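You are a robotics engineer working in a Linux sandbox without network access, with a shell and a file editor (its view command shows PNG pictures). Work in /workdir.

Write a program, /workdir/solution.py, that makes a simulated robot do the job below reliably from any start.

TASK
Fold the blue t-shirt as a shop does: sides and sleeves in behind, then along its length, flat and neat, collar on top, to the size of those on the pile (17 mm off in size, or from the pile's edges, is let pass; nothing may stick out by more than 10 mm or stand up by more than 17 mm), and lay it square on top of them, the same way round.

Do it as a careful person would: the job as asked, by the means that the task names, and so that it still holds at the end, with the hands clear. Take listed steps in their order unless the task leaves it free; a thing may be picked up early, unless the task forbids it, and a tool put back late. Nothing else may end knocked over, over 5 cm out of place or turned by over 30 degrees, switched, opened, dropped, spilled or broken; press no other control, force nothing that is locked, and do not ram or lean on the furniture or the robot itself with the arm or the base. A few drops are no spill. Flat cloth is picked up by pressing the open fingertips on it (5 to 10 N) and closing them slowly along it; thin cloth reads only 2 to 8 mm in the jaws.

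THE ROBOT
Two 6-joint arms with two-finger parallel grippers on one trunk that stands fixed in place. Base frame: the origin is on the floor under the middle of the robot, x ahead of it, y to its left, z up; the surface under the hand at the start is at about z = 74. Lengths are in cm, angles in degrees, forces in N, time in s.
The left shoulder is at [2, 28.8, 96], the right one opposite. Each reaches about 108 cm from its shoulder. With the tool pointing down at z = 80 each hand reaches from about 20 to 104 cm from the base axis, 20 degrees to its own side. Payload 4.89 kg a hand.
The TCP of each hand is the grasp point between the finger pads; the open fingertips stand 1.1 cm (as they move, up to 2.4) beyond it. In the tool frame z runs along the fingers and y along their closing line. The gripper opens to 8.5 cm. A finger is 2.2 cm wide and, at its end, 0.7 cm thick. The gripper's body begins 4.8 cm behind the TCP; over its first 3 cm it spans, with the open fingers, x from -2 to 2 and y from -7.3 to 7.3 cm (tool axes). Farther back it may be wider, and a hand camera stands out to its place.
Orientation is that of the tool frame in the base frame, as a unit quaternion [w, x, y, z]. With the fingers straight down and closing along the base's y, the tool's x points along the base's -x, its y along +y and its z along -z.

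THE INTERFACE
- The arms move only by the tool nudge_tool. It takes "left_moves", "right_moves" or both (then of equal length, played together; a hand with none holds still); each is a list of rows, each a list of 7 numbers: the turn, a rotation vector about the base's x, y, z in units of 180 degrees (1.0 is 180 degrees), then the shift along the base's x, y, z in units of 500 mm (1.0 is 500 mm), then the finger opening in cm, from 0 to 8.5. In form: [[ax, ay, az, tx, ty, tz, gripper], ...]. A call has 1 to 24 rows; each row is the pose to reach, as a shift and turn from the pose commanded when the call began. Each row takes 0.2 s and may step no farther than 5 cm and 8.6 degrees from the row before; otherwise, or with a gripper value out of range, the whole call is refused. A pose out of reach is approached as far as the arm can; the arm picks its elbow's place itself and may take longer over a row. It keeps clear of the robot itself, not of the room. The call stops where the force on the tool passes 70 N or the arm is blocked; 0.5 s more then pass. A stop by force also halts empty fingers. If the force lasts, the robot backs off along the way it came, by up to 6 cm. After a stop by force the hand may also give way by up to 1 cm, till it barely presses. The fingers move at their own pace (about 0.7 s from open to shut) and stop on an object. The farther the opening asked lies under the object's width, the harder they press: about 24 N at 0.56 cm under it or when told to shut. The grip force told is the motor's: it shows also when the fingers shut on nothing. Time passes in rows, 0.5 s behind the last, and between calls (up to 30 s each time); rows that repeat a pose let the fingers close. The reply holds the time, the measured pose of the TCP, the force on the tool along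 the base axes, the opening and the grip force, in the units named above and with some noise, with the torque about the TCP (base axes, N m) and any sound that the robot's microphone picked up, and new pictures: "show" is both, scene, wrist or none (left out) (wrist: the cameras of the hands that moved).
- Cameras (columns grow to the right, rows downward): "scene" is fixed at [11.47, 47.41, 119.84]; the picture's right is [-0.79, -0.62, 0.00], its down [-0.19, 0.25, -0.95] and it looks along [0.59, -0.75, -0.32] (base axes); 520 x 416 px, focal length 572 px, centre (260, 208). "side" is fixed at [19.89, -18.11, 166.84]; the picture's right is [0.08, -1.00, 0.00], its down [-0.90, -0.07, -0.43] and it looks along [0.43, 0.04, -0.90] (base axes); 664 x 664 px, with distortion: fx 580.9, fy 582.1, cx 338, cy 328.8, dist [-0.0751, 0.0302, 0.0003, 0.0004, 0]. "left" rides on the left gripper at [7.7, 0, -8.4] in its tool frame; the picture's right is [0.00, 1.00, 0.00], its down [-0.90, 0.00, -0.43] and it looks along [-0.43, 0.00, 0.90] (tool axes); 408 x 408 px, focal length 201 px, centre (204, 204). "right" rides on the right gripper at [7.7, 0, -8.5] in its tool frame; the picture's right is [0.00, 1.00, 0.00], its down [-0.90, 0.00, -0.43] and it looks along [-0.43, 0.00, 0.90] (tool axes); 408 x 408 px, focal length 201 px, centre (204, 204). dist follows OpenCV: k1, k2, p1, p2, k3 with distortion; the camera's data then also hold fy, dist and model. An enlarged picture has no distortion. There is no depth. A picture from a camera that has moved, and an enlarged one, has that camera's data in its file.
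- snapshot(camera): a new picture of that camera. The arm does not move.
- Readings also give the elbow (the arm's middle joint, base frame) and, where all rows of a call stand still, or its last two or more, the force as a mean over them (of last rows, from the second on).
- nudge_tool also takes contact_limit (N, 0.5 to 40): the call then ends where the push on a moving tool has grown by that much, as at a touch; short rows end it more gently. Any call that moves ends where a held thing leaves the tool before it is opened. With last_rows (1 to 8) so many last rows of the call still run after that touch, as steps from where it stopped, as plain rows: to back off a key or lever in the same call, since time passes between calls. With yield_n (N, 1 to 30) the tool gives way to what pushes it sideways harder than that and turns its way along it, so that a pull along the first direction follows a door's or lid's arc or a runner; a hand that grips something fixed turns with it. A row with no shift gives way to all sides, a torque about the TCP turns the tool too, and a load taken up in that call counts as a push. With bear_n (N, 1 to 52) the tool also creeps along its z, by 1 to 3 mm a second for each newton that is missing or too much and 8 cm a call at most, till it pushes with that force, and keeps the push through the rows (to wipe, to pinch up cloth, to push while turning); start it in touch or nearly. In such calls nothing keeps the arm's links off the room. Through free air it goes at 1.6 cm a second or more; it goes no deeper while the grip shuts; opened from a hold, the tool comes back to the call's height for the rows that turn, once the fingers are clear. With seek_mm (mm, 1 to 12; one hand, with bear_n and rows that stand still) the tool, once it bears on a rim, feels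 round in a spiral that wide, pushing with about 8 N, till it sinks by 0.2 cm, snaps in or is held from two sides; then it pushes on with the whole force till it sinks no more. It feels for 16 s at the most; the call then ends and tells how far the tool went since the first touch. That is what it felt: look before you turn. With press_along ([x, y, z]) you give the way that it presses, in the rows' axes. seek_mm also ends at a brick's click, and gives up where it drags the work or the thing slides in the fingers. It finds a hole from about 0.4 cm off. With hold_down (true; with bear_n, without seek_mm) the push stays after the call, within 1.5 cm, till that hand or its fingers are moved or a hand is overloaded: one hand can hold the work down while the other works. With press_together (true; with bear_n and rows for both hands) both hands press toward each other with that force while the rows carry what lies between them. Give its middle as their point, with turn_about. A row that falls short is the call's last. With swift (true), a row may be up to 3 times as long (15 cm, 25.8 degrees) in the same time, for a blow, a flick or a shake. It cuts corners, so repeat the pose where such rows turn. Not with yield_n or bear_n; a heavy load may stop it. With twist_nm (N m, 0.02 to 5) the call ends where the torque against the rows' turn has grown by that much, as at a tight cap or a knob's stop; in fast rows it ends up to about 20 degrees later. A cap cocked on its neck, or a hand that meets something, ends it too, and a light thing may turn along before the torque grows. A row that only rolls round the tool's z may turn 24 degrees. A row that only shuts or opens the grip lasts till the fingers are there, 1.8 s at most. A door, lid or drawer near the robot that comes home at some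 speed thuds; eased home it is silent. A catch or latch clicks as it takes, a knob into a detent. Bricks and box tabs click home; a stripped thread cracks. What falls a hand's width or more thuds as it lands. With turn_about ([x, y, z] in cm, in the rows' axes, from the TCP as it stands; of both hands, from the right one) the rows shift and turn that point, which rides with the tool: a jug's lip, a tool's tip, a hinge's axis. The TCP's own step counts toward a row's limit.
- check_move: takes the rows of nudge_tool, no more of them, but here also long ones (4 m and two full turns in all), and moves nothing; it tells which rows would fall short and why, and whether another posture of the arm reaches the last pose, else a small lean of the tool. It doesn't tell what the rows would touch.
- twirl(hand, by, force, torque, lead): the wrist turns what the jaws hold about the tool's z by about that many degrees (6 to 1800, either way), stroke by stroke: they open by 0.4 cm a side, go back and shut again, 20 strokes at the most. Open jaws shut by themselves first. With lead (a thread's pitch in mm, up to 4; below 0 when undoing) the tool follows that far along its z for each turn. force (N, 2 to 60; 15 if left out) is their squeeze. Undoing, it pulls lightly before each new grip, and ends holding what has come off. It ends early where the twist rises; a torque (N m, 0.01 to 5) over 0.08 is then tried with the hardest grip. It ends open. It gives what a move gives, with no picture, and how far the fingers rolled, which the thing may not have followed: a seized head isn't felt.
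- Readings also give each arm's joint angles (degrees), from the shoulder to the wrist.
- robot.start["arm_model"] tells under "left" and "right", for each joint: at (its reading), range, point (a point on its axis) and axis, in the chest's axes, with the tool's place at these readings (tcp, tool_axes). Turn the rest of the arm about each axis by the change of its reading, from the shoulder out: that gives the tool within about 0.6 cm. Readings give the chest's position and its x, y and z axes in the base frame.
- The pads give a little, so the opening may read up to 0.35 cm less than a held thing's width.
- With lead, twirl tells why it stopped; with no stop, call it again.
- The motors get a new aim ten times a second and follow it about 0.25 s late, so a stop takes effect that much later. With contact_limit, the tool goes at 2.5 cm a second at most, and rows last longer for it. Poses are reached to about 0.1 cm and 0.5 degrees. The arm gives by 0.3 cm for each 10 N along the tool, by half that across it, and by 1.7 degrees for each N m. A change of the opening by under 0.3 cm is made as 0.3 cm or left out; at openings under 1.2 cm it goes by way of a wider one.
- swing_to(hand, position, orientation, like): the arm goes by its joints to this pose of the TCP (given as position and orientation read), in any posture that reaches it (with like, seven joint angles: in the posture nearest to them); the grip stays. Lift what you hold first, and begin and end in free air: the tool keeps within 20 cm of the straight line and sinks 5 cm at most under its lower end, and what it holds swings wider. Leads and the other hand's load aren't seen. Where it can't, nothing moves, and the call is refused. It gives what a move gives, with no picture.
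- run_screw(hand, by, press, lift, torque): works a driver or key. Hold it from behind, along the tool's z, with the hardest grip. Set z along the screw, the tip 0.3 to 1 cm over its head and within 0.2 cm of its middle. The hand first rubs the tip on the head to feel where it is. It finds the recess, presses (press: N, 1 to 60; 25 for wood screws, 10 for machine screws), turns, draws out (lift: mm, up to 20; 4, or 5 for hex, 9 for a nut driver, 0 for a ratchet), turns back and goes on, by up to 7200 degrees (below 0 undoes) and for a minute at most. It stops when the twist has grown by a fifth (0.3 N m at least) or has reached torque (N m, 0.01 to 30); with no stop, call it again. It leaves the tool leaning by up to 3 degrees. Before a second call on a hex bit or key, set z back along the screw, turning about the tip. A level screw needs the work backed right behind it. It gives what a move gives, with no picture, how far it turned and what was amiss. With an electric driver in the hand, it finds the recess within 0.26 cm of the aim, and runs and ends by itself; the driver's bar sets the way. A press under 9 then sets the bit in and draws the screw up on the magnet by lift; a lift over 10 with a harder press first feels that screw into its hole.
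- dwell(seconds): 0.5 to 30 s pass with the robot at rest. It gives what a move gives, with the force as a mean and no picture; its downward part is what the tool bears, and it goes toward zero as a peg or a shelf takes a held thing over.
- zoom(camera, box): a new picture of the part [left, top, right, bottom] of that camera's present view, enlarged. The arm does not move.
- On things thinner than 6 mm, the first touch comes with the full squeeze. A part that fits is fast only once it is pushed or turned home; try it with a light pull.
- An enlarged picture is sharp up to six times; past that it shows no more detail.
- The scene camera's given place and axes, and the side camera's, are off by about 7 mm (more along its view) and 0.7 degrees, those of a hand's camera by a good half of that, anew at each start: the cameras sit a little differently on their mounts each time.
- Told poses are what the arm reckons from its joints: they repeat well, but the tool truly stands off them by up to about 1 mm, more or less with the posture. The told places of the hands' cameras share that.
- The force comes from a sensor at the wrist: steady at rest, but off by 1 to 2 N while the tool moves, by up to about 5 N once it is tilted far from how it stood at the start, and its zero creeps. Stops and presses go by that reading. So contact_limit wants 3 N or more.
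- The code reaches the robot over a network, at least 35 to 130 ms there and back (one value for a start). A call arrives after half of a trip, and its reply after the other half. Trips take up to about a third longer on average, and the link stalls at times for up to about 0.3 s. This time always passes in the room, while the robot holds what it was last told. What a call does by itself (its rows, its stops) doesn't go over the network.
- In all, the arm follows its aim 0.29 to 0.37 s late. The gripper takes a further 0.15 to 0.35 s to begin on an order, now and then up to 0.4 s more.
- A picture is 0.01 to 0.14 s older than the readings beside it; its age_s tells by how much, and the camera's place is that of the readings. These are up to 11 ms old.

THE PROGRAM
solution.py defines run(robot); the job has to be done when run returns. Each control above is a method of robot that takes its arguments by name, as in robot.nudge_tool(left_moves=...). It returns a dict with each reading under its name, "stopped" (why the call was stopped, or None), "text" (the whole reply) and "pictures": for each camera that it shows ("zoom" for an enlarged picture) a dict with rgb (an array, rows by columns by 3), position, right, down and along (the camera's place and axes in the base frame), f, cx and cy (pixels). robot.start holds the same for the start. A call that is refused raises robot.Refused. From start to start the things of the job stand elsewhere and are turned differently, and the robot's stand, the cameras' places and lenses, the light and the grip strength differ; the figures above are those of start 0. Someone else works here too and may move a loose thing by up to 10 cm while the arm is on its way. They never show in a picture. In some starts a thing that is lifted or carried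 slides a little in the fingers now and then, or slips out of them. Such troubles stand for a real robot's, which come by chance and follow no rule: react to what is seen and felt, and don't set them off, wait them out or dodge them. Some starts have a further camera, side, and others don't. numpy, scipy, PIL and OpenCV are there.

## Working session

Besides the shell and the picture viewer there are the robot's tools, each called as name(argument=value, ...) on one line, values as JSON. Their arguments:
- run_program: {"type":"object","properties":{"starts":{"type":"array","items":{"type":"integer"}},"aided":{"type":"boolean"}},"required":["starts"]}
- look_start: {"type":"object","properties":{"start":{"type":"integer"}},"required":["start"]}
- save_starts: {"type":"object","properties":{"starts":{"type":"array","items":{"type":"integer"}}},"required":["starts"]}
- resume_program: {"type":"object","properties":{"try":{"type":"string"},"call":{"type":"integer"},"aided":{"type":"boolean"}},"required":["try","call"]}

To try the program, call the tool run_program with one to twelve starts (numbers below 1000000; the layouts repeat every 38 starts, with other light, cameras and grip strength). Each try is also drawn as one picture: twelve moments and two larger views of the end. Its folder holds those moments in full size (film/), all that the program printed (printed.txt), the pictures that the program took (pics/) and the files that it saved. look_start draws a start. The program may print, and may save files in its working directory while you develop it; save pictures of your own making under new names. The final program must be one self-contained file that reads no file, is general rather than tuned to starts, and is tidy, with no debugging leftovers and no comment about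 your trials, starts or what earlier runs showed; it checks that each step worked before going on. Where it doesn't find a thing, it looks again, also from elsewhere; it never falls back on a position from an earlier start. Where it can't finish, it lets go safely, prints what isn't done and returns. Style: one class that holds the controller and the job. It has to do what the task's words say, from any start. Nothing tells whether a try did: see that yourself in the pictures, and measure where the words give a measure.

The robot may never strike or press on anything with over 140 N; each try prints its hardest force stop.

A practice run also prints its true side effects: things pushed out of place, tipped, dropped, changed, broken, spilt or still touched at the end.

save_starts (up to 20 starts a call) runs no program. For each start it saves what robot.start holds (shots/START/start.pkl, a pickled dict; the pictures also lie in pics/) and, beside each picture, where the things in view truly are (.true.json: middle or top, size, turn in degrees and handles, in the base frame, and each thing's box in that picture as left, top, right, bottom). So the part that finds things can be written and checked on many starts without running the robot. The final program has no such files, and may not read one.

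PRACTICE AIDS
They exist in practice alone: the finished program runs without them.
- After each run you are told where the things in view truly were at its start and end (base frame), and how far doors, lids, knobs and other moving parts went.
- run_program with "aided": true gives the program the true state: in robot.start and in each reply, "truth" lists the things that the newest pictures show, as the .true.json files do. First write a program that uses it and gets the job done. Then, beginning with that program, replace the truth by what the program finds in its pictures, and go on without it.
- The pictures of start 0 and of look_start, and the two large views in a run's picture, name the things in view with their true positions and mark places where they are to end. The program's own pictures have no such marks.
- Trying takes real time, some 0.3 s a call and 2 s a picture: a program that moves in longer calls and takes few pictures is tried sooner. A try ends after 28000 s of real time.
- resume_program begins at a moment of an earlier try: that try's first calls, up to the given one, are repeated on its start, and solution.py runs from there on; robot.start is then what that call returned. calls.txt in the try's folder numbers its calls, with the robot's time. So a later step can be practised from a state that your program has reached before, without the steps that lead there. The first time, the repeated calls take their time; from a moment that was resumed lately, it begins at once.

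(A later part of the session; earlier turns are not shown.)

```bash
cd /workdir; cat src/10_head.py src/20_control.py
```

```text
"""Spread the blue t-shirt, fold it as a shop does and lay it on the pile.

Lengths are in cm and angles in degrees, in the base frame.  A hand's state is
the place of its shut fingertips, its yaw, its lean and its opening.
"""
import math

import cv2
import numpy as np
from scipy.optimize import least_squares
from scipy.spatial import cKDTree, distance
from scipy.spatial.transform import Rotation

HANDS = ("left", "right")
OUTWARD = {"left": 1, "right": -1}
FINGERS_DOWN = Rotation.from_quat([0, 1, 0, 0])

# The arm.
FINGERTIP = 2.45        # shut fingertips beyond the TCP
HAND_LENGTH = 24.2      # wrist centre to TCP
WRIST_LINK = 10.0       # end of the forearm to the wrist centre
WRIST_OFFSET = 13.4     # wrist centre beside the plane of the arm
UPPER_ARM = 42.5
FOREARM = 39.2
ARM_LENGTH = 80.9       # shoulder to the end of the forearm, elbow all but straight
ARM_FOLDED = 20.0       # the same with the arm drawn in as far as it can be
ARMS_APART = 12.5       # least distance between the arms' middle lines
MOST_LEAN = 68.0
CAMERA_RIM = (10.5, 0, -11)     # the hand camera's outer edge, from the fingertips in tool axes
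ROW_TURN = 8.0
OPEN = 8.5
CLOTH_IN_JAWS = 0.1     # shut jaws that read more than this hold cloth

# The flat shirt, in its own frame: u from the hem toward the collar, v from the middle line.
LENGTH = 43.5
HALF_WIDTH = 15.2
ARMPIT = 25.7
SHOULDER_LINE = [(39, 12), (40.5, 9.5), (43.5, 4.5), (42.7, 0)]
PILE_RIM = 0.7          # the pile's shaded rim, which its outline leaves out


def heading(degrees):
    return np.array([math.cos(math.radians(degrees)), math.sin(math.radians(degrees))])


def bearing(vector):
    return math.degrees(math.atan2(vector[1], vector[0]))


def wrap(degrees):
    return (degrees + 180) % 360 - 180


def unit(vector):
    return np.asarray(vector, float) / np.linalg.norm(vector)


def axes(degrees):
    """Rows: the direction with this bearing and the direction to its left."""
    return np.array([heading(degrees), heading(degrees + 90)])


def along_line(corners, spacing):
    """Evenly spaced points on the line through these corners."""
    corners = np.asarray(corners, float)
    run = np.r_[0, np.cumsum(np.linalg.norm(np.diff(corners, axis=0), axis=1))]
    at = np.linspace(0, run[-1], int(run[-1] / spacing) + 2)
    return np.column_stack([np.interp(at, run, column) for column in corners.T])


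def closed(outline, spacing=0.2):
    """Evenly spaced points all round an outline."""
    return along_line(np.r_[outline, outline[:1]], spacing)


def both(**change):
    """A step that makes the same change to both hands."""
    return {hand: change for hand in HANDS}


def pointing(lean):
    """The direction of fingers that lean from straight down toward this vector, by its length."""
    angle = math.radians(np.linalg.norm(lean))
    return np.r_[math.sin(angle) * heading(bearing(lean)), -math.cos(angle)]


def orientation(yaw, lean):
    """Fingers down, turned by yaw, then pointed toward the lean vector by its length."""
    tilt = Rotation.from_rotvec([lean[1], -lean[0], 0], degrees=True)
    return tilt * Rotation.from_euler("z", yaw, degrees=True) * FINGERS_DOWN


def to_plane(picture, pixels, z):
    """Where the rays through these pixels meet the level z."""
    pixels = np.asarray(pixels, float) + 0.5
    rays = (np.outer(pixels[:, 0] - picture["cx"], picture["right"])
            + np.outer(pixels[:, 1] - picture["cy"], picture["down"])
            + picture["f"] * np.asarray(picture["along"]))
    eye = np.asarray(picture["position"], float)
    return eye[:2] + rays[:, :2] * ((z - eye[2]) / np.minimum(rays[:, 2:], -1.0))


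def to_pixels(picture, points):
    """Where these points in space lie in the picture."""
    rays = np.asarray(points, float) - picture["position"]
    depth = np.maximum(rays @ picture["along"], 1e-3)
    return np.stack([picture["cx"] + picture["f"] * (rays @ picture["right"]) / depth,
                     picture["cy"] + picture["f"] * (rays @ picture["down"]) / depth], -1) - 0.5


def area(outline):
    return cv2.contourArea(outline.astype(np.float32))


def centroid(outline):
    moments = cv2.moments(outline.astype(np.float32))
    return np.array([moments["m10"], moments["m01"]]) / moments["m00"]


def depth_inside(outline, point):
    return cv2.pointPolygonTest(outline.astype(np.float32), (float(point[0]), float(point[1])), True)


def body_pattern(sides=(1, -1)):
    """Points on the flat shirt's neck, and on its shoulder and seam at these sides."""
    top = along_line(SHOULDER_LINE, 0.8)
    half = np.r_[along_line([(6, HALF_WIDTH), (20, HALF_WIDTH)], 1), top]
    return np.concatenate([(half if side in sides else top[top[:, 1] < 7]) * (1, side) for side in (1, -1)])


class ShirtFolder:
    def __init__(self, robot):
        self.robot = robot
        self.reading = robot.start
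        self.table = 74.0
        chest = np.array(robot.start["chest position"])
        self.shoulder = {h: chest + robot.start["arm_model"][h]["point"][0] for h in HANDS}
        self.state = {h: self.measured(h, robot.start[h + "_grip_width"]) for h in HANDS}
        self.lookouts = np.array([(35.0, -62.0), (80.0, 25.0)])     # where the right hand may go to look
        self.shirt = np.array([58.0, -5.0])                         # where the shirt is thought to be
        self.frame = None                                           # the flat shirt's origin and bearing
        self.front = self.back = self.left_end = self.right_wall = None
        self.pile = self.pile_outline = self.pile_top = None

    # ------------------------------------------------------------------ arms

    def tool(self, hand):
        """The measured place and orientation of the TCP."""
        w, x, y, z = self.reading[hand + "_orientation"]
        return np.array(self.reading[hand + "_position"], float), Rotation.from_quat([x, y, z, w])

    def measured(self, hand, opening):
        """The hand's state as read: x, y, z, yaw, lean x, lean y, opening."""
        place, turn = self.tool(hand)
        fingers = turn.apply([0, 0, 1])
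        lean = math.degrees(math.acos(min(1.0, -fingers[2]))) * heading(bearing(fingers))
        yaw = (orientation(0, lean).inv() * turn).as_rotvec(degrees=True)[2]
        arm = bearing(place - self.shoulder[hand])
        return np.r_[place + FINGERTIP * fingers, arm + wrap(-yaw - arm), lean, min(opening, OPEN)]

    def wrist(self, hand, state):
        """Seen from the shoulder: the forearm's end, the wrist's first joint and its centre."""
        fingers = pointing(state[4:6])
        centre = state[:3] - (FINGERTIP + HAND_LENGTH) * fingers - self.shoulder[hand]
        aside = math.asin(min(1.0, WRIST_OFFSET / np.linalg.norm(centre[:2])))
        normal = np.r_[heading(bearing(centre) + OUTWARD[hand] * math.degrees(aside) + 90), 0]
        joint = centre - WRIST_LINK * unit(np.cross(fingers, normal))
        return joint + OUTWARD[hand] * WRIST_OFFSET * normal, joint, centre

    def reach(self, hand, state):
        return np.linalg.norm(self.wrist(hand, state)[0])

    def limb(self, hand, state):
        """Points along the middle of the forearm, the wrist and the hand."""
        end, joint, centre = self.wrist(hand, state)
        reach = min(np.linalg.norm(end), ARM_LENGTH)
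        along = (reach ** 2 + UPPER_ARM ** 2 - FOREARM ** 2) / (2 * reach)
        upward = unit((0, 0, 1) - unit(end) * unit(end)[2])
        elbow = along * unit(end) + math.sqrt(max(0, UPPER_ARM ** 2 - along ** 2)) * upward
        corners = np.array([elbow, end, joint, centre, centre + (HAND_LENGTH - 8) * pointing(state[4:6])])
        return self.shoulder[hand] + np.linspace(corners[:-1], corners[1:], 16).reshape(-1, 3)

    def gap(self, states):
        return distance.cdist(*(self.limb(h, states[h]) for h in HANDS)).min()

    def within_reach(self, hand, state):
        """The state, with the fingers pointed outward as much more as the arm needs."""
        outward = MOST_LEAN * unit((state[:3] - self.shoulder[hand])[:2])
        for share in np.linspace(0, 1, 69):
            tried = self.changed(state, lean=(1 - share) * state[4:6] + share * outward)
            if self.reach(hand, tried) < ARM_LENGTH:
                break
        return tried

    def strains(self, states):
        """By how much the arms overreach, or come too near the trunk, each other or the wall."""
        reaches = np.array([self.reach(h, states[h]) for h in HANDS])
        leans = np.array([np.linalg.norm(states[h][4:6]) for h in HANDS])
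        right = states["right"]
        camera = right[:3] + orientation(right[3], right[4:6]).apply(CAMERA_RIM)
        rightmost = min(self.limb("right", right)[:, 1].min() - 7, camera[1] - 2.5)
        return np.maximum(0, np.r_[reaches - ARM_LENGTH, ARM_FOLDED - reaches, (leans - MOST_LEAN) / 3,
                                   ARMS_APART - self.gap(states), self.right_wall - rightmost])

    def eased(self, route):
        """The route, with the hands leaning as little otherwise as will take the strains out of it."""
        eased, relief = [], np.zeros(4)
        for states in route:
            def leaning(more):
                return {h: self.changed(states[h], lean=states[h][4:6] + lean)
                        for h, lean in zip(HANDS, more.reshape(2, 2))}

            def misfit(more):
                return np.r_[more, more - relief, 100 * self.strains(leaning(more))]

            if self.strains(states).any() or np.abs(relief).max() > 0.5:
                relief = least_squares(misfit, relief, x_scale=10, ftol=1e-3, max_nfev=25).x
            eased.append(leaning(relief))
        return eased

    def yaw_for(self, hand, place, closing, turn=0):
        """The yaw that closes the fingers along this bearing and leaves the wrist most room to turn."""
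        arm = bearing(place - self.shoulder[hand][:2]) + 12 * OUTWARD[hand]
        yaws = arm + wrap(np.array([closing - 90, closing + 90]) + turn / 2 - arm) - turn / 2
        return min(yaws, key=lambda yaw: abs(yaw + turn / 2 - arm))

    # ------------------------------------------------------------ controller

    @staticmethod
    def changed(state, xy=None, z=None, by=None, yaw=None, lean=None, opening=None):
        state = state.copy()
        for part, value in ((slice(0, 2), xy), (2, z), (3, yaw), (slice(4, 6), lean), (6, opening)):
            if value is not None:
                state[part] = value
        if by is not None:
            state[:len(by)] += by
        return state

    def route(self, steps, pace=4.5):
        """Both hands' states along these steps, each of which holds changes to one hand or both."""
        states, route = self.state, []
        for step in steps:
            goals = {h: self.changed(states[h], **step.get(h, {})) for h in HANDS}
            ways = {h: (goals[h] - states[h]) * (1, 1, 1, 1, 1, 1, 0) for h in HANDS}
            count = math.ceil(max(max(np.linalg.norm(way[:3]) / pace, np.linalg.norm(way[3:]) / ROW_TURN, 1)
                                  for way in ways.values()))
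            route += [{h: goals[h] - rest / count * ways[h] for h in HANDS} for rest in reversed(range(count))]
            states = goals
        return route

    def rows(self, route):
        """The poses and openings for both hands along a route, in steps that the robot accepts."""
        rows, last = [], {h: self.tool(h) for h in HANDS}
        for states in route:
            shifts, turns = {}, {}
            for hand in HANDS:
                state = self.within_reach(hand, states[hand])
                shifts[hand] = state[:3] - FINGERTIP * pointing(state[4:6]) - last[hand][0]
                turns[hand] = (orientation(state[3], state[4:6]) * last[hand][1].inv()).as_rotvec(degrees=True)
            parts = math.ceil(max(max(np.linalg.norm(shifts[h]) / 4.9, np.linalg.norm(turns[h]) / 8.5, 1) for h in HANDS))
            for part in np.arange(1, parts + 1) / parts:
                rows.append({h: (last[h][0] + part * shifts[h],
                                 Rotation.from_rotvec(part * turns[h], degrees=True) * last[h][1], states[h][6])
                             for h in HANDS})
            last = rows[-1]
        return rows

    def send(self, rows, **options):
        for hand in rows[0]:
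            place, turn = self.tool(hand)
            options[hand + "_moves"] = [
                [*((q * turn.inv()).as_rotvec() / np.pi).tolist(), *((p - place) / 50).tolist(), float(opening)]
                for p, q, opening in (row[hand] for row in rows)]
        self.reading = self.robot.nudge_tool(**options)

    def follow(self, route, **options):
        """Take the hands along a route; tell whether they arrived."""
        rows = self.rows(route)
        calls = math.ceil(len(rows) / 24)
        for call in range(calls):
            part = rows[call * len(rows) // calls:(call + 1) * len(rows) // calls]
            self.send(part, **options)
            if self.reading["stopped"] or any(np.linalg.norm(self.tool(h)[0] - part[-1][h][0]) > 1.5 for h in HANDS):
                self.state = {h: self.measured(h, part[-1][h][2]) for h in HANDS}
                return False
        self.state = route[-1]
        return True

    def move(self, steps, pace=4.5, **options):
        return self.follow(self.route(steps, pace), **options)

    def park(self, hand, beside):
        """The change that takes a hand out of the way of the other and of its view."""
        return dict(xy=(min(beside[0], 50), beside[1] + 29 * OUTWARD[hand]), z=self.table + 32,
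                    yaw=0, lean=0, opening=OPEN)

    def travel(self, goal):
        """Take the empty hands through free air to this step, one after the other where they would meet."""
        for _ in range(2):
            up = {h: dict(z=max(self.state[h][2], self.table + 11)) for h in HANDS}
            orders = [[goal]] + [[{h: goal[h]}, goal] for h in HANDS]
            orders += [[{h: self.park(h, self.shirt)}, {other: goal[other]}, goal] for h, other in (HANDS, HANDS[::-1])]
            best, chosen = -1, None
            for order in orders:
                route = self.route([up, *order])
                gaps = [self.gap({h: self.within_reach(h, states[h]) for h in HANDS}) for states in route]
                if min(gaps) > best:
                    best, chosen = min(gaps), route
                if best > min(ARMS_APART + 3, gaps[0], gaps[-1]) - 0.3:
                    break
            if self.follow(chosen):
                return True
            for hand in sorted(HANDS, key=lambda h: self.state[h][0]):
                self.move([{hand: dict(by=(-4, 4 * OUTWARD[hand], 2))}])
        return False

    def holds(self, hand):
        return self.state[hand][6] == 0 and self.reading[hand + "_grip_width"] > CLOTH_IN_JAWS

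    def pinch(self, places, yaws, opening=3.5, thickness=0.4):
        """Press the open fingertips on the cloth and shut them; tell whether both hands hold it."""
        above = {h: dict(xy=places[h], z=self.table + 10, yaw=yaws[h], lean=0, opening=opening) for h in HANDS}
        if self.travel(above) and self.move([both(z=self.table + thickness)]):
            self.send([{h: (*self.tool(h), gap) for h in HANDS} for gap in (opening, opening, 0, 0, 0)], bear_n=7)
            self.state = {h: self.changed(self.state[h], z=self.measured(h, 0)[2], opening=0) for h in HANDS}
        if all(self.holds(h) for h in HANDS):
            return True
        self.let_go()
        return False

    def carry(self, steps, pace=4.5, **options):
        """Take both hands through these steps; tell whether they arrived and still hold the cloth."""
        return self.follow(self.eased(self.route(steps, pace)), **options) and all(self.holds(h) for h in HANDS)

    def let_go(self, onward=(0, 0), opening=2.0, rise=2.0):
        """Open the fingers a little and draw them off the cloth, onward and up."""
        self.move([both(opening=opening)])
        self.move([both(by=(*onward, rise)), both(by=(*np.multiply(onward, 0.3), 11 - rise))], 3)
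```

```bash
cd /workdir; cat src/30_eyes.py
```

```text
    # ------------------------------------------------------------------ eyes

    @staticmethod
    def colours(picture):
        return cv2.GaussianBlur(picture["rgb"].astype(np.float32), (0, 0), 0.8) + 2

    @staticmethod
    def blobs(mask):
        """Outlines, in pixels, of the sizeable patches of a mask."""
        mask = cv2.morphologyEx(mask.astype(np.uint8), cv2.MORPH_OPEN, np.ones((2, 2), np.uint8), anchor=(0, 0))
        outlines, _ = cv2.findContours(mask, cv2.RETR_EXTERNAL, cv2.CHAIN_APPROX_NONE)
        return [o[:, 0].astype(float) + 1 for o in outlines if cv2.contourArea(o) > 400]

    @staticmethod
    def in_full_view(pixels):
        """Is this outline clear of the picture's border and of the open fingers?"""
        across, down = np.abs(pixels[:, 0] - 204), pixels[:, 1]
        return across.max() < 200 and down.min() > 3 and down.max() < 320 and not np.any((across > 62) & (down > 224))

    def shirt_in(self, picture):
        """The pixel outline of the largest patch of blue cloth, or None."""
        red, green, blue = np.moveaxis(self.colours(picture), -1, 0)
        found = self.blobs((blue > 1.2 * red + 3) & (blue > 1.15 * green))
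        found = [o for o in found if 200 < area(to_plane(picture, o, self.table)) < 2500]
        return max(found, key=area, default=None)

    def shows_print(self, picture, pixels):
        """Does the print on the shirt's front show inside this outline?"""
        inside = cv2.fillPoly(np.zeros(picture["rgb"].shape[:2], np.uint8), [pixels.astype(np.int32)], 1)
        inside = cv2.erode(inside, np.ones((7, 7), np.uint8)) > 0
        red, green, blue = self.colours(picture)[inside].T
        return np.count_nonzero((red > 0.85 * blue) & (red > 2 * np.median(red)) & (blue > 0.8 * red)) > 12

    def sample(self, picture, places, z):
        """The colours at these places on the level z, NaN where the picture doesn't show them."""
        at = to_pixels(picture, np.concatenate([places, np.full((*places.shape[:2], 1), z)], -1)).astype(np.float32)
        seen = cv2.remap(self.colours(picture), at[..., 0], at[..., 1], cv2.INTER_LINEAR)
        across, down = np.abs(at[..., 0] - 204), at[..., 1]
        seen[(across > 202) | (down < 1) | (down > 330) | ((across > 62) & (down > 222))] = np.nan
        return seen

    def top_view(self, picture, xs, ys):
        """Hue of the bench on a grid: log(blue / red) and log(green / red), NaN where unseen."""
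        seen = self.sample(picture, np.stack(np.meshgrid(xs, ys, indexing="ij"), -1), self.table)
        hue = np.log(seen[..., :0:-1] / seen[..., :1])
        hue[seen[..., 0] > 250] = -0.55, -0.25
        return hue

    @staticmethod
    def end_of_wood(places, hue):
        """The first of these places at which the wood's warm hue gives way to a greyer one."""
        seen = np.count_nonzero(np.isfinite(hue), axis=1) > 5
        level = np.nanmedian(hue[seen], axis=1)
        steps = np.array([np.median(level[i:i + 4]) - np.median(level[i - 7:i - 1]) for i in range(7, len(level) - 2)])
        if len(steps) == 0 or steps.max() < 0.1:
            return None
        return places[seen][8 + np.argmax(steps > min(0.2, 0.7 * steps.max()))]

    def bench_in(self, picture, heap):
        """The bench's front edge, its back wall and the nearest thing left of the heap."""
        middle = centroid(heap)
        xs, ys = middle[0] + np.arange(-55, 55, 0.5), middle[1] + np.arange(-16, 55, 0.5)
        hue = self.top_view(picture, xs, ys)
        hue[cv2.dilate((hue[..., 0] > 0.3).astype(np.uint8), np.ones((7, 7), np.uint8)) > 0] = np.nan
        strip = hue[:, ys < middle[1] + 20, 0]
        nearer, farther = xs < middle[0], xs > middle[0] + 12
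        front = self.end_of_wood(xs[nearer][::-1], strip[nearer][::-1])
        back = self.end_of_wood(xs[farther], strip[farther])
        if front is None or back is None or back - front < 55:
            return None
        beside = ys > heap[:, 1].max() + 3
        hue = hue[(xs > front + 2) & (xs < back - 6)][:, beside]
        foreign = (np.abs(hue - np.nanmedian(hue, axis=(0, 1))) > 0.3).any(axis=-1)
        taken = (np.count_nonzero(foreign, axis=0) > 3) | np.isnan(hue[..., 0]).all(axis=0)
        return front, back, ys[beside][np.argmax(taken) if taken.any() else -1]

    def pile_in(self, picture):
        """The pixel outline of the pile's top shirt, which is of a much deeper yellow than the wood."""
        red, green, blue = np.moveaxis(self.colours(picture), -1, 0)
        yellow = cv2.medianBlur(np.log(green / blue) - 1.5 * np.log(red / green), 3)
        warm = (red > 1.3 * blue) & (red > 30) & (red > 0.9 * green)
        if np.count_nonzero(warm) < 2000:
            return None
        wood = np.percentile(yellow[warm], 35)
        deep = warm & (yellow > wood + 0.22)
        if not deep.any():
            return None
        for pixels in self.blobs(warm & (yellow > 0.58 * wood + 0.42 * np.median(yellow[deep]))):
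            outline = to_plane(picture, pixels, self.table + 3)
            size = cv2.minAreaRect(outline.astype(np.float32))[1]
            if 12 < min(size) and max(size) < 32 and area(outline) > 0.8 * np.prod(size):
                return pixels
        return None

    @staticmethod
    def rectangle(outline, toward=0):
        """Middle, bearing (the one nearer to toward), length and width of a folded shirt's outline."""
        points = closed(outline)

        def extent(degrees):
            return np.diff(np.percentile(points @ axes(degrees).T, [4, 96], axis=0), axis=0)

        way = min(np.arange(0, 90, 0.5), key=lambda degrees: extent(degrees).prod())
        way += 90 * np.argmax(extent(way))
        way = toward + wrap(2 * (way - toward)) / 2
        low, high = np.percentile(points @ axes(way).T, [1, 99], axis=0)
        return (low + high) / 2 @ axes(way), way, *(high - low)

    def collar_bearing(self, picture, box, z):
        """Toward which end of a folded shirt the collar lies: its seams show as lines across the middle."""
        middle, way, length, _ = box
        lines = []
        for end in (way, way + 180):
            local = np.stack(np.meshgrid(length / 2 - np.arange(1.5, 8, 0.15), np.arange(-2, 2, 0.2)), -1)
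            profile = np.log(self.sample(picture, middle + local @ axes(end), z)[..., 0]).mean(axis=0)
            lines.append(np.abs(profile[8:] - 2 * profile[4:-4] + profile[:-8]).mean())
        return wrap(way + 180 * np.argmax(lines))

    @staticmethod
    def fit(pattern, outline, origin, way):
        """Shift and turn a pattern of points onto an outline; gives origin, bearing and the share that lies on it."""
        points = closed(outline)
        tree = cKDTree(points)
        for slack in np.linspace(4, 1, 25):
            gaps, nearest = tree.query(origin + pattern @ axes(way))
            weights = 1 / (1 + (gaps / slack) ** 2) ** 2
            mean = [np.average(p, axis=0, weights=weights) for p in (pattern, points[nearest])]
            spread = (weights * (pattern - mean[0]).T) @ (points[nearest] - mean[1])
            way = math.degrees(math.atan2(spread[0, 1] - spread[1, 0], np.trace(spread)))
            origin = mean[1] - mean[0] @ axes(way)
        return origin, way, np.mean(1 / (1 + (gaps / 1.5) ** 4))

    @staticmethod
    def hem_in(outline, expected):
        """The corners of the edge that looks most like the hem: straight, wide and square to the sides."""
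        tree = cKDTree(closed(outline, 0.3))
        best, found = 0.3, None
        for way in range(0, 360, 5):
            left, right = (outline[np.argmax(outline @ heading(way + side))] for side in (-45, 45))
            width, inward = np.linalg.norm(left - right), heading(bearing(left - right) - 90)
            if 15 < width < 2 * HALF_WIDTH + 3:
                gaps, _ = tree.query(along_line([left + 18 * inward, left, right, right + 18 * inward], 1))
                score = np.mean(1 / (1 + (gaps / 1.5) ** 2)) + width / 80 - 0.3 * inward @ expected
                if score > best:
                    best, found = score, (left, right, inward)
        return found

    def look(self, target, height):
        """A picture from above this place, by the right hand."""
        above = dict(xy=target + (7.7 - 0.14 * (height + 11), 0), z=self.table + height, yaw=0, lean=0, opening=OPEN)
        self.travel({"right": above, "left": self.park("left", target)})
        return self.robot.snapshot(camera="right")["pictures"]["right"]

    def find(self, detect, guess, name, height):
        """Look for a thing until it is in full view; gives the picture and its outline in pixels."""
        for aside in ((0, 0), (0, -25), (0, 22), (-15, -10), (12, -10)):
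            target = guess + aside
            for rise in (0, 3, 8):
                picture = self.look(np.clip(target, *self.lookouts), height + rise)
                pixels = detect(picture)
                if pixels is None:
                    break
                if self.in_full_view(pixels):
                    return picture, pixels
                outline = to_plane(picture, pixels, self.table)
                target = (outline.min(axis=0) + outline.max(axis=0)) / 2
        raise RuntimeError(f"the {name} was not found")

    def see_shirt(self, height=41, level=0.5):
        """The outline of the shirt, which lies at this level above the bench, and whether its front shows."""
        picture, pixels = self.find(self.shirt_in, self.shirt, "blue t-shirt", height)
        outline = closed(to_plane(picture, pixels, self.table + level))
        self.shirt = (outline.min(axis=0) + outline.max(axis=0)) / 2
        return outline, self.shows_print(picture, pixels)
```

```bash
cd /workdir; cat src/40_spread.py src/50_fold.py
```

```text
    # ---------------------------------------------------------------- survey

    def survey(self):
        """Find the shirt, the pile and the free part of the bench."""
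        for hand in HANDS:
            pixels = self.shirt_in(self.robot.start["pictures"][hand])
            if pixels is not None:
                self.shirt = centroid(to_plane(self.robot.start["pictures"][hand], pixels, self.table))
                break
        self.move([both(z=self.table + 34)])
        heap, _ = self.see_shirt()
        for aside in ((-14, 5), (-20, 8), (-9, 0)):
            bench = self.bench_in(self.look(self.shirt + aside, 43), heap)
            if bench:
                self.front, self.back, self.left_end = bench
                break
        else:
            raise RuntimeError("the bench's edges were not found")
        self.lookouts[:, 0] = self.front + 12, self.back - 20
        picture, pixels = self.find(self.pile_in, np.array([self.front + 27, self.left_end - 66]), "pile", 38)
        self.pile_outline = to_plane(picture, pixels, self.table + 3)
        self.right_wall = self.wall_in(picture, centroid(self.pile_outline))
        self.lookouts[0, 1] = self.right_wall + 21

    def wall_in(self, picture, beside):
        """The y of the wall to the right of this place."""
        xs, ys = beside[0] + np.arange(-20, 10, 0.5), beside[1] - np.arange(0, 50, 0.5)
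        hue = self.top_view(picture, xs, ys)[..., 0].T
        hue[:, (xs < self.front + 1) | (xs > self.back - 1)] = np.nan
        hue[hue < np.nanpercentile(hue[:20], 80) - 0.3] = np.nan
        return self.end_of_wood(ys, hue) or beside[1] - 18

    def see_pile(self):
        """Measure the pile: its height by a light touch, then its middle, collar's bearing, length and width."""
        picture, pixels = self.find(self.pile_in, centroid(self.pile_outline), "pile", 25)
        if self.pile_top is None:
            middle = centroid(to_plane(picture, pixels, self.table + 3))
            self.move([{"right": dict(xy=middle, z=self.table + 10, opening=0)}])
            self.move([{"right": dict(z=self.table + 0.5)}], 0.4, contact_limit=3)
            self.pile_top = self.state["right"][2]
        self.pile_outline = to_plane(picture, pixels, self.pile_top - 0.6)
        collar = self.collar_bearing(picture, self.rectangle(self.pile_outline), self.pile_top)
        middle, way, length, width = self.rectangle(self.pile_outline, collar)
        self.pile = middle, way, length + PILE_RIM, width + PILE_RIM

    def free_strip(self):
        """The stretch of bench, in y, between the pile and the things on the left."""
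        return self.pile_outline[:, 1].max() + 1, self.left_end

    # ------------------------------------------------------------- spreading

    @staticmethod
    def pair(middle, line, span):
        """Places for the two hands; the line runs from the right hand to the left."""
        return {h: middle + OUTWARD[h] * span / 2 * heading(line) for h in HANDS}

    def lay_track(self, way):
        """Where the hands' middle begins and ends a lay along this bearing."""
        right, left = self.free_strip()
        if way == 0:
            y = np.clip(0, right + 24, left - 24) if left - right > 48 else (left + right) / 2
            return np.array([max(21.5, self.front - 7), y]), np.array([min(86, self.front + 48), y])
        ends = np.clip(np.clip(0, right + 24, left - 26) + np.array([-21, 21]), right + 5, left - 7)
        return [np.array([self.front + 24, y]) for y in (ends if way == 90 else ends[::-1])]

    def lean_needed(self, line, way, span):
        """How far the hands would have to lean for such a lay."""
        return max(np.linalg.norm(self.within_reach(h, np.r_[place, self.table + z, 0, 0, 0, 0])[4:6])
                   for middle, z in zip(self.lay_track(way), (LENGTH, 1))
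                   for h, place in self.pair(middle, line, span).items())

    def relay(self, grips, length, turn):
        """Hang the shirt from two places and lay it out again; gives the direction of the lay, or None.

        If the arms can turn the hanging shirt by the given angle, it is laid away from the robot.
        Otherwise it is laid sideways, from where it can be taken up either way round.
        """
        first, span = bearing(grips[0] - grips[1]), np.linalg.norm(grips[0] - grips[1])
        sideways = abs(turn) > 112
        if abs(wrap(first + (0 if sideways else turn) - 90)) > 90:
            grips, first = grips[::-1], first + 180
        first = 90 + wrap(first - 90)
        line, way = 90, 0
        if sideways:
            line, way = min(((a, b) for a in (0, 180) for b in (90, -90)),
                            key=lambda c: max(25, self.lean_needed(*c, span + 4)) + abs(c[0] - first) / 20)
        places = dict(zip(HANDS, grips))
        yaws = {h: self.yaw_for(h, places[h], first + 90, line - first) for h in HANDS}
        if not self.pinch(places, yaws):
            return None

        def step(at, height, now=line, **more):
            return {h: dict(xy=place, z=self.table + height, yaw=yaws[h] + now - first, **more)
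                    for h, place in self.pair(at, now, span).items()}

        middle = (grips[0] + grips[1]) / 2
        above = (middle + self.shirt) / 2
        held = self.carry([step(middle, 6, first), step(above, 24, first)])
        if held:
            span = min(span + 7, 33)
            self.carry([step(above, 24, first)], 0.45, contact_limit=3)
            span = np.linalg.norm((self.state["left"] - self.state["right"])[:2]) - 1.2
            held = all(self.holds(h) for h in HANDS)
        begin, end = self.lay_track(way)
        ahead = heading(way)
        landed = begin + min(np.linalg.norm(end - begin) - 9, 36) * ahead
        hang = [step(above, length, first)]
        hang += [step(above + share * (begin - above), length + 3, first + share * (line - first),
                      lean=-20 * share * ahead * (way == 0)) for share in (0.25, 0.5, 0.75, 1, 1, 1)]
        lay = [step(begin + ahead, length - 1), step(landed, 6.5, lean=0), step(end, 1.3)]
        held = held and self.carry(hang) and self.carry(lay, 4)
        self.shirt = end - 21 * ahead
        if not held:
            self.put_down()
            return None
        self.let_go(2 * ahead)
        return ahead

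    def put_down(self):
        """Lower whatever is still held onto the middle of the free bench, and let go."""
        holding = [h for h in HANDS if self.holds(h)]
        if holding:
            self.shirt = np.array([self.front + 25, np.mean(self.free_strip())])
            shift = self.shirt - np.mean([self.state[h][:2] for h in holding], axis=0)
            idle = {h: self.park(h, self.shirt) for h in HANDS if h not in holding}
            self.follow(self.eased(self.route([
                idle, {h: dict(by=shift + (8, 0), lean=0) for h in holding},
                {h: dict(by=(-16, 0), z=self.table + 5) for h in holding}])))
        self.let_go()

    @staticmethod
    def inset(outline, point, depth):
        """The place this deep inside the outline, beside its nearest point."""
        edge = outline[np.argmin(np.linalg.norm(outline - point, axis=1))]
        tried = [edge + depth * heading(degrees) for degrees in range(0, 360, 10)]
        return max(tried, key=lambda place: depth_inside(outline, place))

    def local(self, points):
        return (points - self.frame[0]) @ axes(self.frame[1]).T

    def placed(self, u, v):
        return self.frame[0] + np.array([u, v]) @ axes(self.frame[1])

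    def lies_ready(self, outline, face_up):
        """Does the shirt lie flat and face down, collar toward the robot and sleeves out?  Notes its frame."""
        *self.frame, match = self.fit(body_pattern(), outline, centroid(outline) + (23, 0), 180)
        u, v = self.local(outline).T
        return (not face_up and match > 0.93 and abs(wrap(self.frame[1] - 180)) < 12 and -3 < u.min() < 3.5
                and min(v[u > 22].max(), -v[u > 22].min()) > HALF_WIDTH + 4 and np.ptp(v[u < 5]) > 2 * HALF_WIDTH - 3)

    def spread(self):
        """Hang and lay the shirt until it lies ready to be folded; gives its outline then, or None."""
        hem_end = np.zeros(2)
        for _ in range(6):
            outline, face_up = self.see_shirt()
            if self.lies_ready(outline, face_up):
                return outline
            hem = self.hem_in(outline, hem_end) if area(outline) > 650 else None
            if hem:
                left, right, inward = hem
                across = 1.6 * unit(right - left)
                grips = [left + across + 1.2 * inward, right - across + 1.2 * inward]
                ahead = self.relay(grips, 42, wrap(180 * (not face_up) - bearing(inward)))
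            else:
                hull = cv2.convexHull(outline.astype(np.float32))[:, 0]
                gaps = distance.cdist(hull, hull)
                tips = hull[list(np.unravel_index(np.argmax(gaps * (gaps < 32)), gaps.shape))]
                ahead = self.relay([self.inset(outline, tip, 2.2) for tip in tips], 38, 180)
            hem_end = np.zeros(2) if ahead is None else ahead if hem else -ahead
        return None

    # --------------------------------------------------------------- folding

    def turn_over(self, grips, goals, yaws, rise, landing, lean, **pinch):
        """Pinch the cloth at two places and take it over in an arc to the goals; tell whether it got there."""
        if not self.pinch(grips, yaws, **pinch):
            return False
        onward = unit(sum(goals[h] - grips[h] for h in HANDS))
        arc = []
        for angle in np.linspace(0, np.pi, 13)[1:]:
            share = (1 - math.cos(angle)) / 2
            arc.append({h: dict(xy=grips[h] + share * (goals[h] - grips[h]), lean=-lean * angle / np.pi * onward,
                                z=self.table + 0.2 + share * landing
                                + rise * np.linalg.norm(goals[h] - grips[h]) * math.sin(angle)) for h in HANDS})
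        held = self.carry(arc)
        self.let_go(self.sweep[0] * onward, rise=self.sweep[1])
        return held

    def fold_side(self, outline, side):
        """Take the sleeve and the corner of the hem at this side (the sign of v) over onto the back."""
        u, v = (self.local(outline) * (1, side)).T
        cuff = u[(u > ARMPIT - 4) & (v > v[u > ARMPIT - 4].max() - 1)].mean()
        corner = u[v > HALF_WIDTH - 4].min() + 2
        near, far = HANDS[::-side]
        grips, goals, yaws = {}, {}, {}
        for hand, at, line in ((near, cuff, self.pile[3] / 2 - 0.2), (far, corner, self.pile[3] / 2 - 0.7)):
            edge = np.percentile(v[(abs(u - at) < 1) & (v > 5)], 80)
            grips[hand] = self.placed(at, side * (edge - 1.2))
            goals[hand] = self.placed(at, side * (2 * line - edge + 3.45))
            yaws[hand] = self.yaw_for(hand, grips[hand], self.frame[1] + 90)
        return self.turn_over(grips, goals, yaws, 0.4, 1.2, 35)

    def see_box(self, toward, level, height=41):
        """The folded shirt's outline and its rectangle: middle, bearing, length and width."""
        outline, _ = self.see_shirt(height, level)
        return outline, self.rectangle(outline, toward)

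    @staticmethod
    def end_grips(outline, box, margin, depth):
        """Two places inside the end of a folded shirt that is opposite its collar: this far from sides and end."""
        middle, way, length, width = box
        u, v = ((outline - middle) @ axes(way).T).T
        centre = (v[u < 6 - length / 2].max() + v[u < 6 - length / 2].min()) / 2
        places = []
        for side in centre + np.array([-1, 1]) * max(6.3, width / 2 - margin):
            end = np.median(np.sort(u[abs(v - side) < 1])[:10])
            places.append(middle + (end + depth, side) @ axes(way))
        return dict(zip(HANDS, sorted(places, key=lambda place: -place[1])))

    @staticmethod
    def side_by_side(way):
        """Yaws that close the fingers along this bearing, with both cameras on the outside."""
        return {h: wrap(2 * way) / 2 - 90 * OUTWARD[h] for h in HANDS}

    def fold_length(self, outline, box):
        """Take the hem over to just short of the shoulders."""
        grips = self.end_grips(outline, box, 2.2, 1.3)
        inward = heading(box[1])
        crease = box[0] + (box[2] / 2 - self.pile[2] - 0.4) * inward
        goals = {h: grips[h] + (2 * (crease - grips[h]) @ inward - 1.75) * inward for h in HANDS}
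        return self.turn_over(grips, goals, self.side_by_side(box[1]), 0.37, 1.8, 30, thickness=0.6)

    # --------------------------------------------------------------- piling

    def pile_steps(self, length, span):
        """The steps by which a folded shirt that hangs from its crease is laid on the pile."""
        middle, way, _, _ = self.pile
        end, hanging, yaws = 1.8 - length / 2, length - 1.5, self.side_by_side(way)
        path = [(hanging + 2, hanging + 3, 20)] * 4 + [
            (hanging + 2, hanging + 1, 20), (hanging - 1, hanging - 2.5, 20),
            (13, 11.5, 25), (6, 4.5, 35), (0, 1.6, self.pile_lean)]
        return [{h: dict(xy=place, z=self.pile_top + height, yaw=yaws[h], lean=lean * heading(way))
                 for h, place in self.pair(middle + (end + ahead) * heading(way), way + 90, span).items()}
                for ahead, height, lean in path]

    def lay_on_pile(self, outline, box):
        """Hang the folded shirt from its crease and lay it on the pile, collar up."""
        grips = self.end_grips(outline, box, 2.0, 1.5)
        lay = self.pile_steps(box[2], np.linalg.norm(grips["left"] - grips["right"]) + 0.5)
        if not self.pinch(grips, self.side_by_side(box[1]), self.crease_opening, 1.2):
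            return False
        lift = [{h: dict(xy=grips[h] + shift * heading(box[1]), z=self.table + height) for h in HANDS}
                for shift, height in ((0.5, 7.5), (4.5, 16.5), (6.5, 24.5), (8, 30))]
        if not (self.carry(lift + lay[:4], 3.5) and self.carry(lay[4:], 3)):
            self.put_down()
            return False
        self.let_go(-self.sweep[0] * heading(self.pile[1]), 3.0, self.sweep[1])
        self.shirt = self.pile[0]
        return True
```

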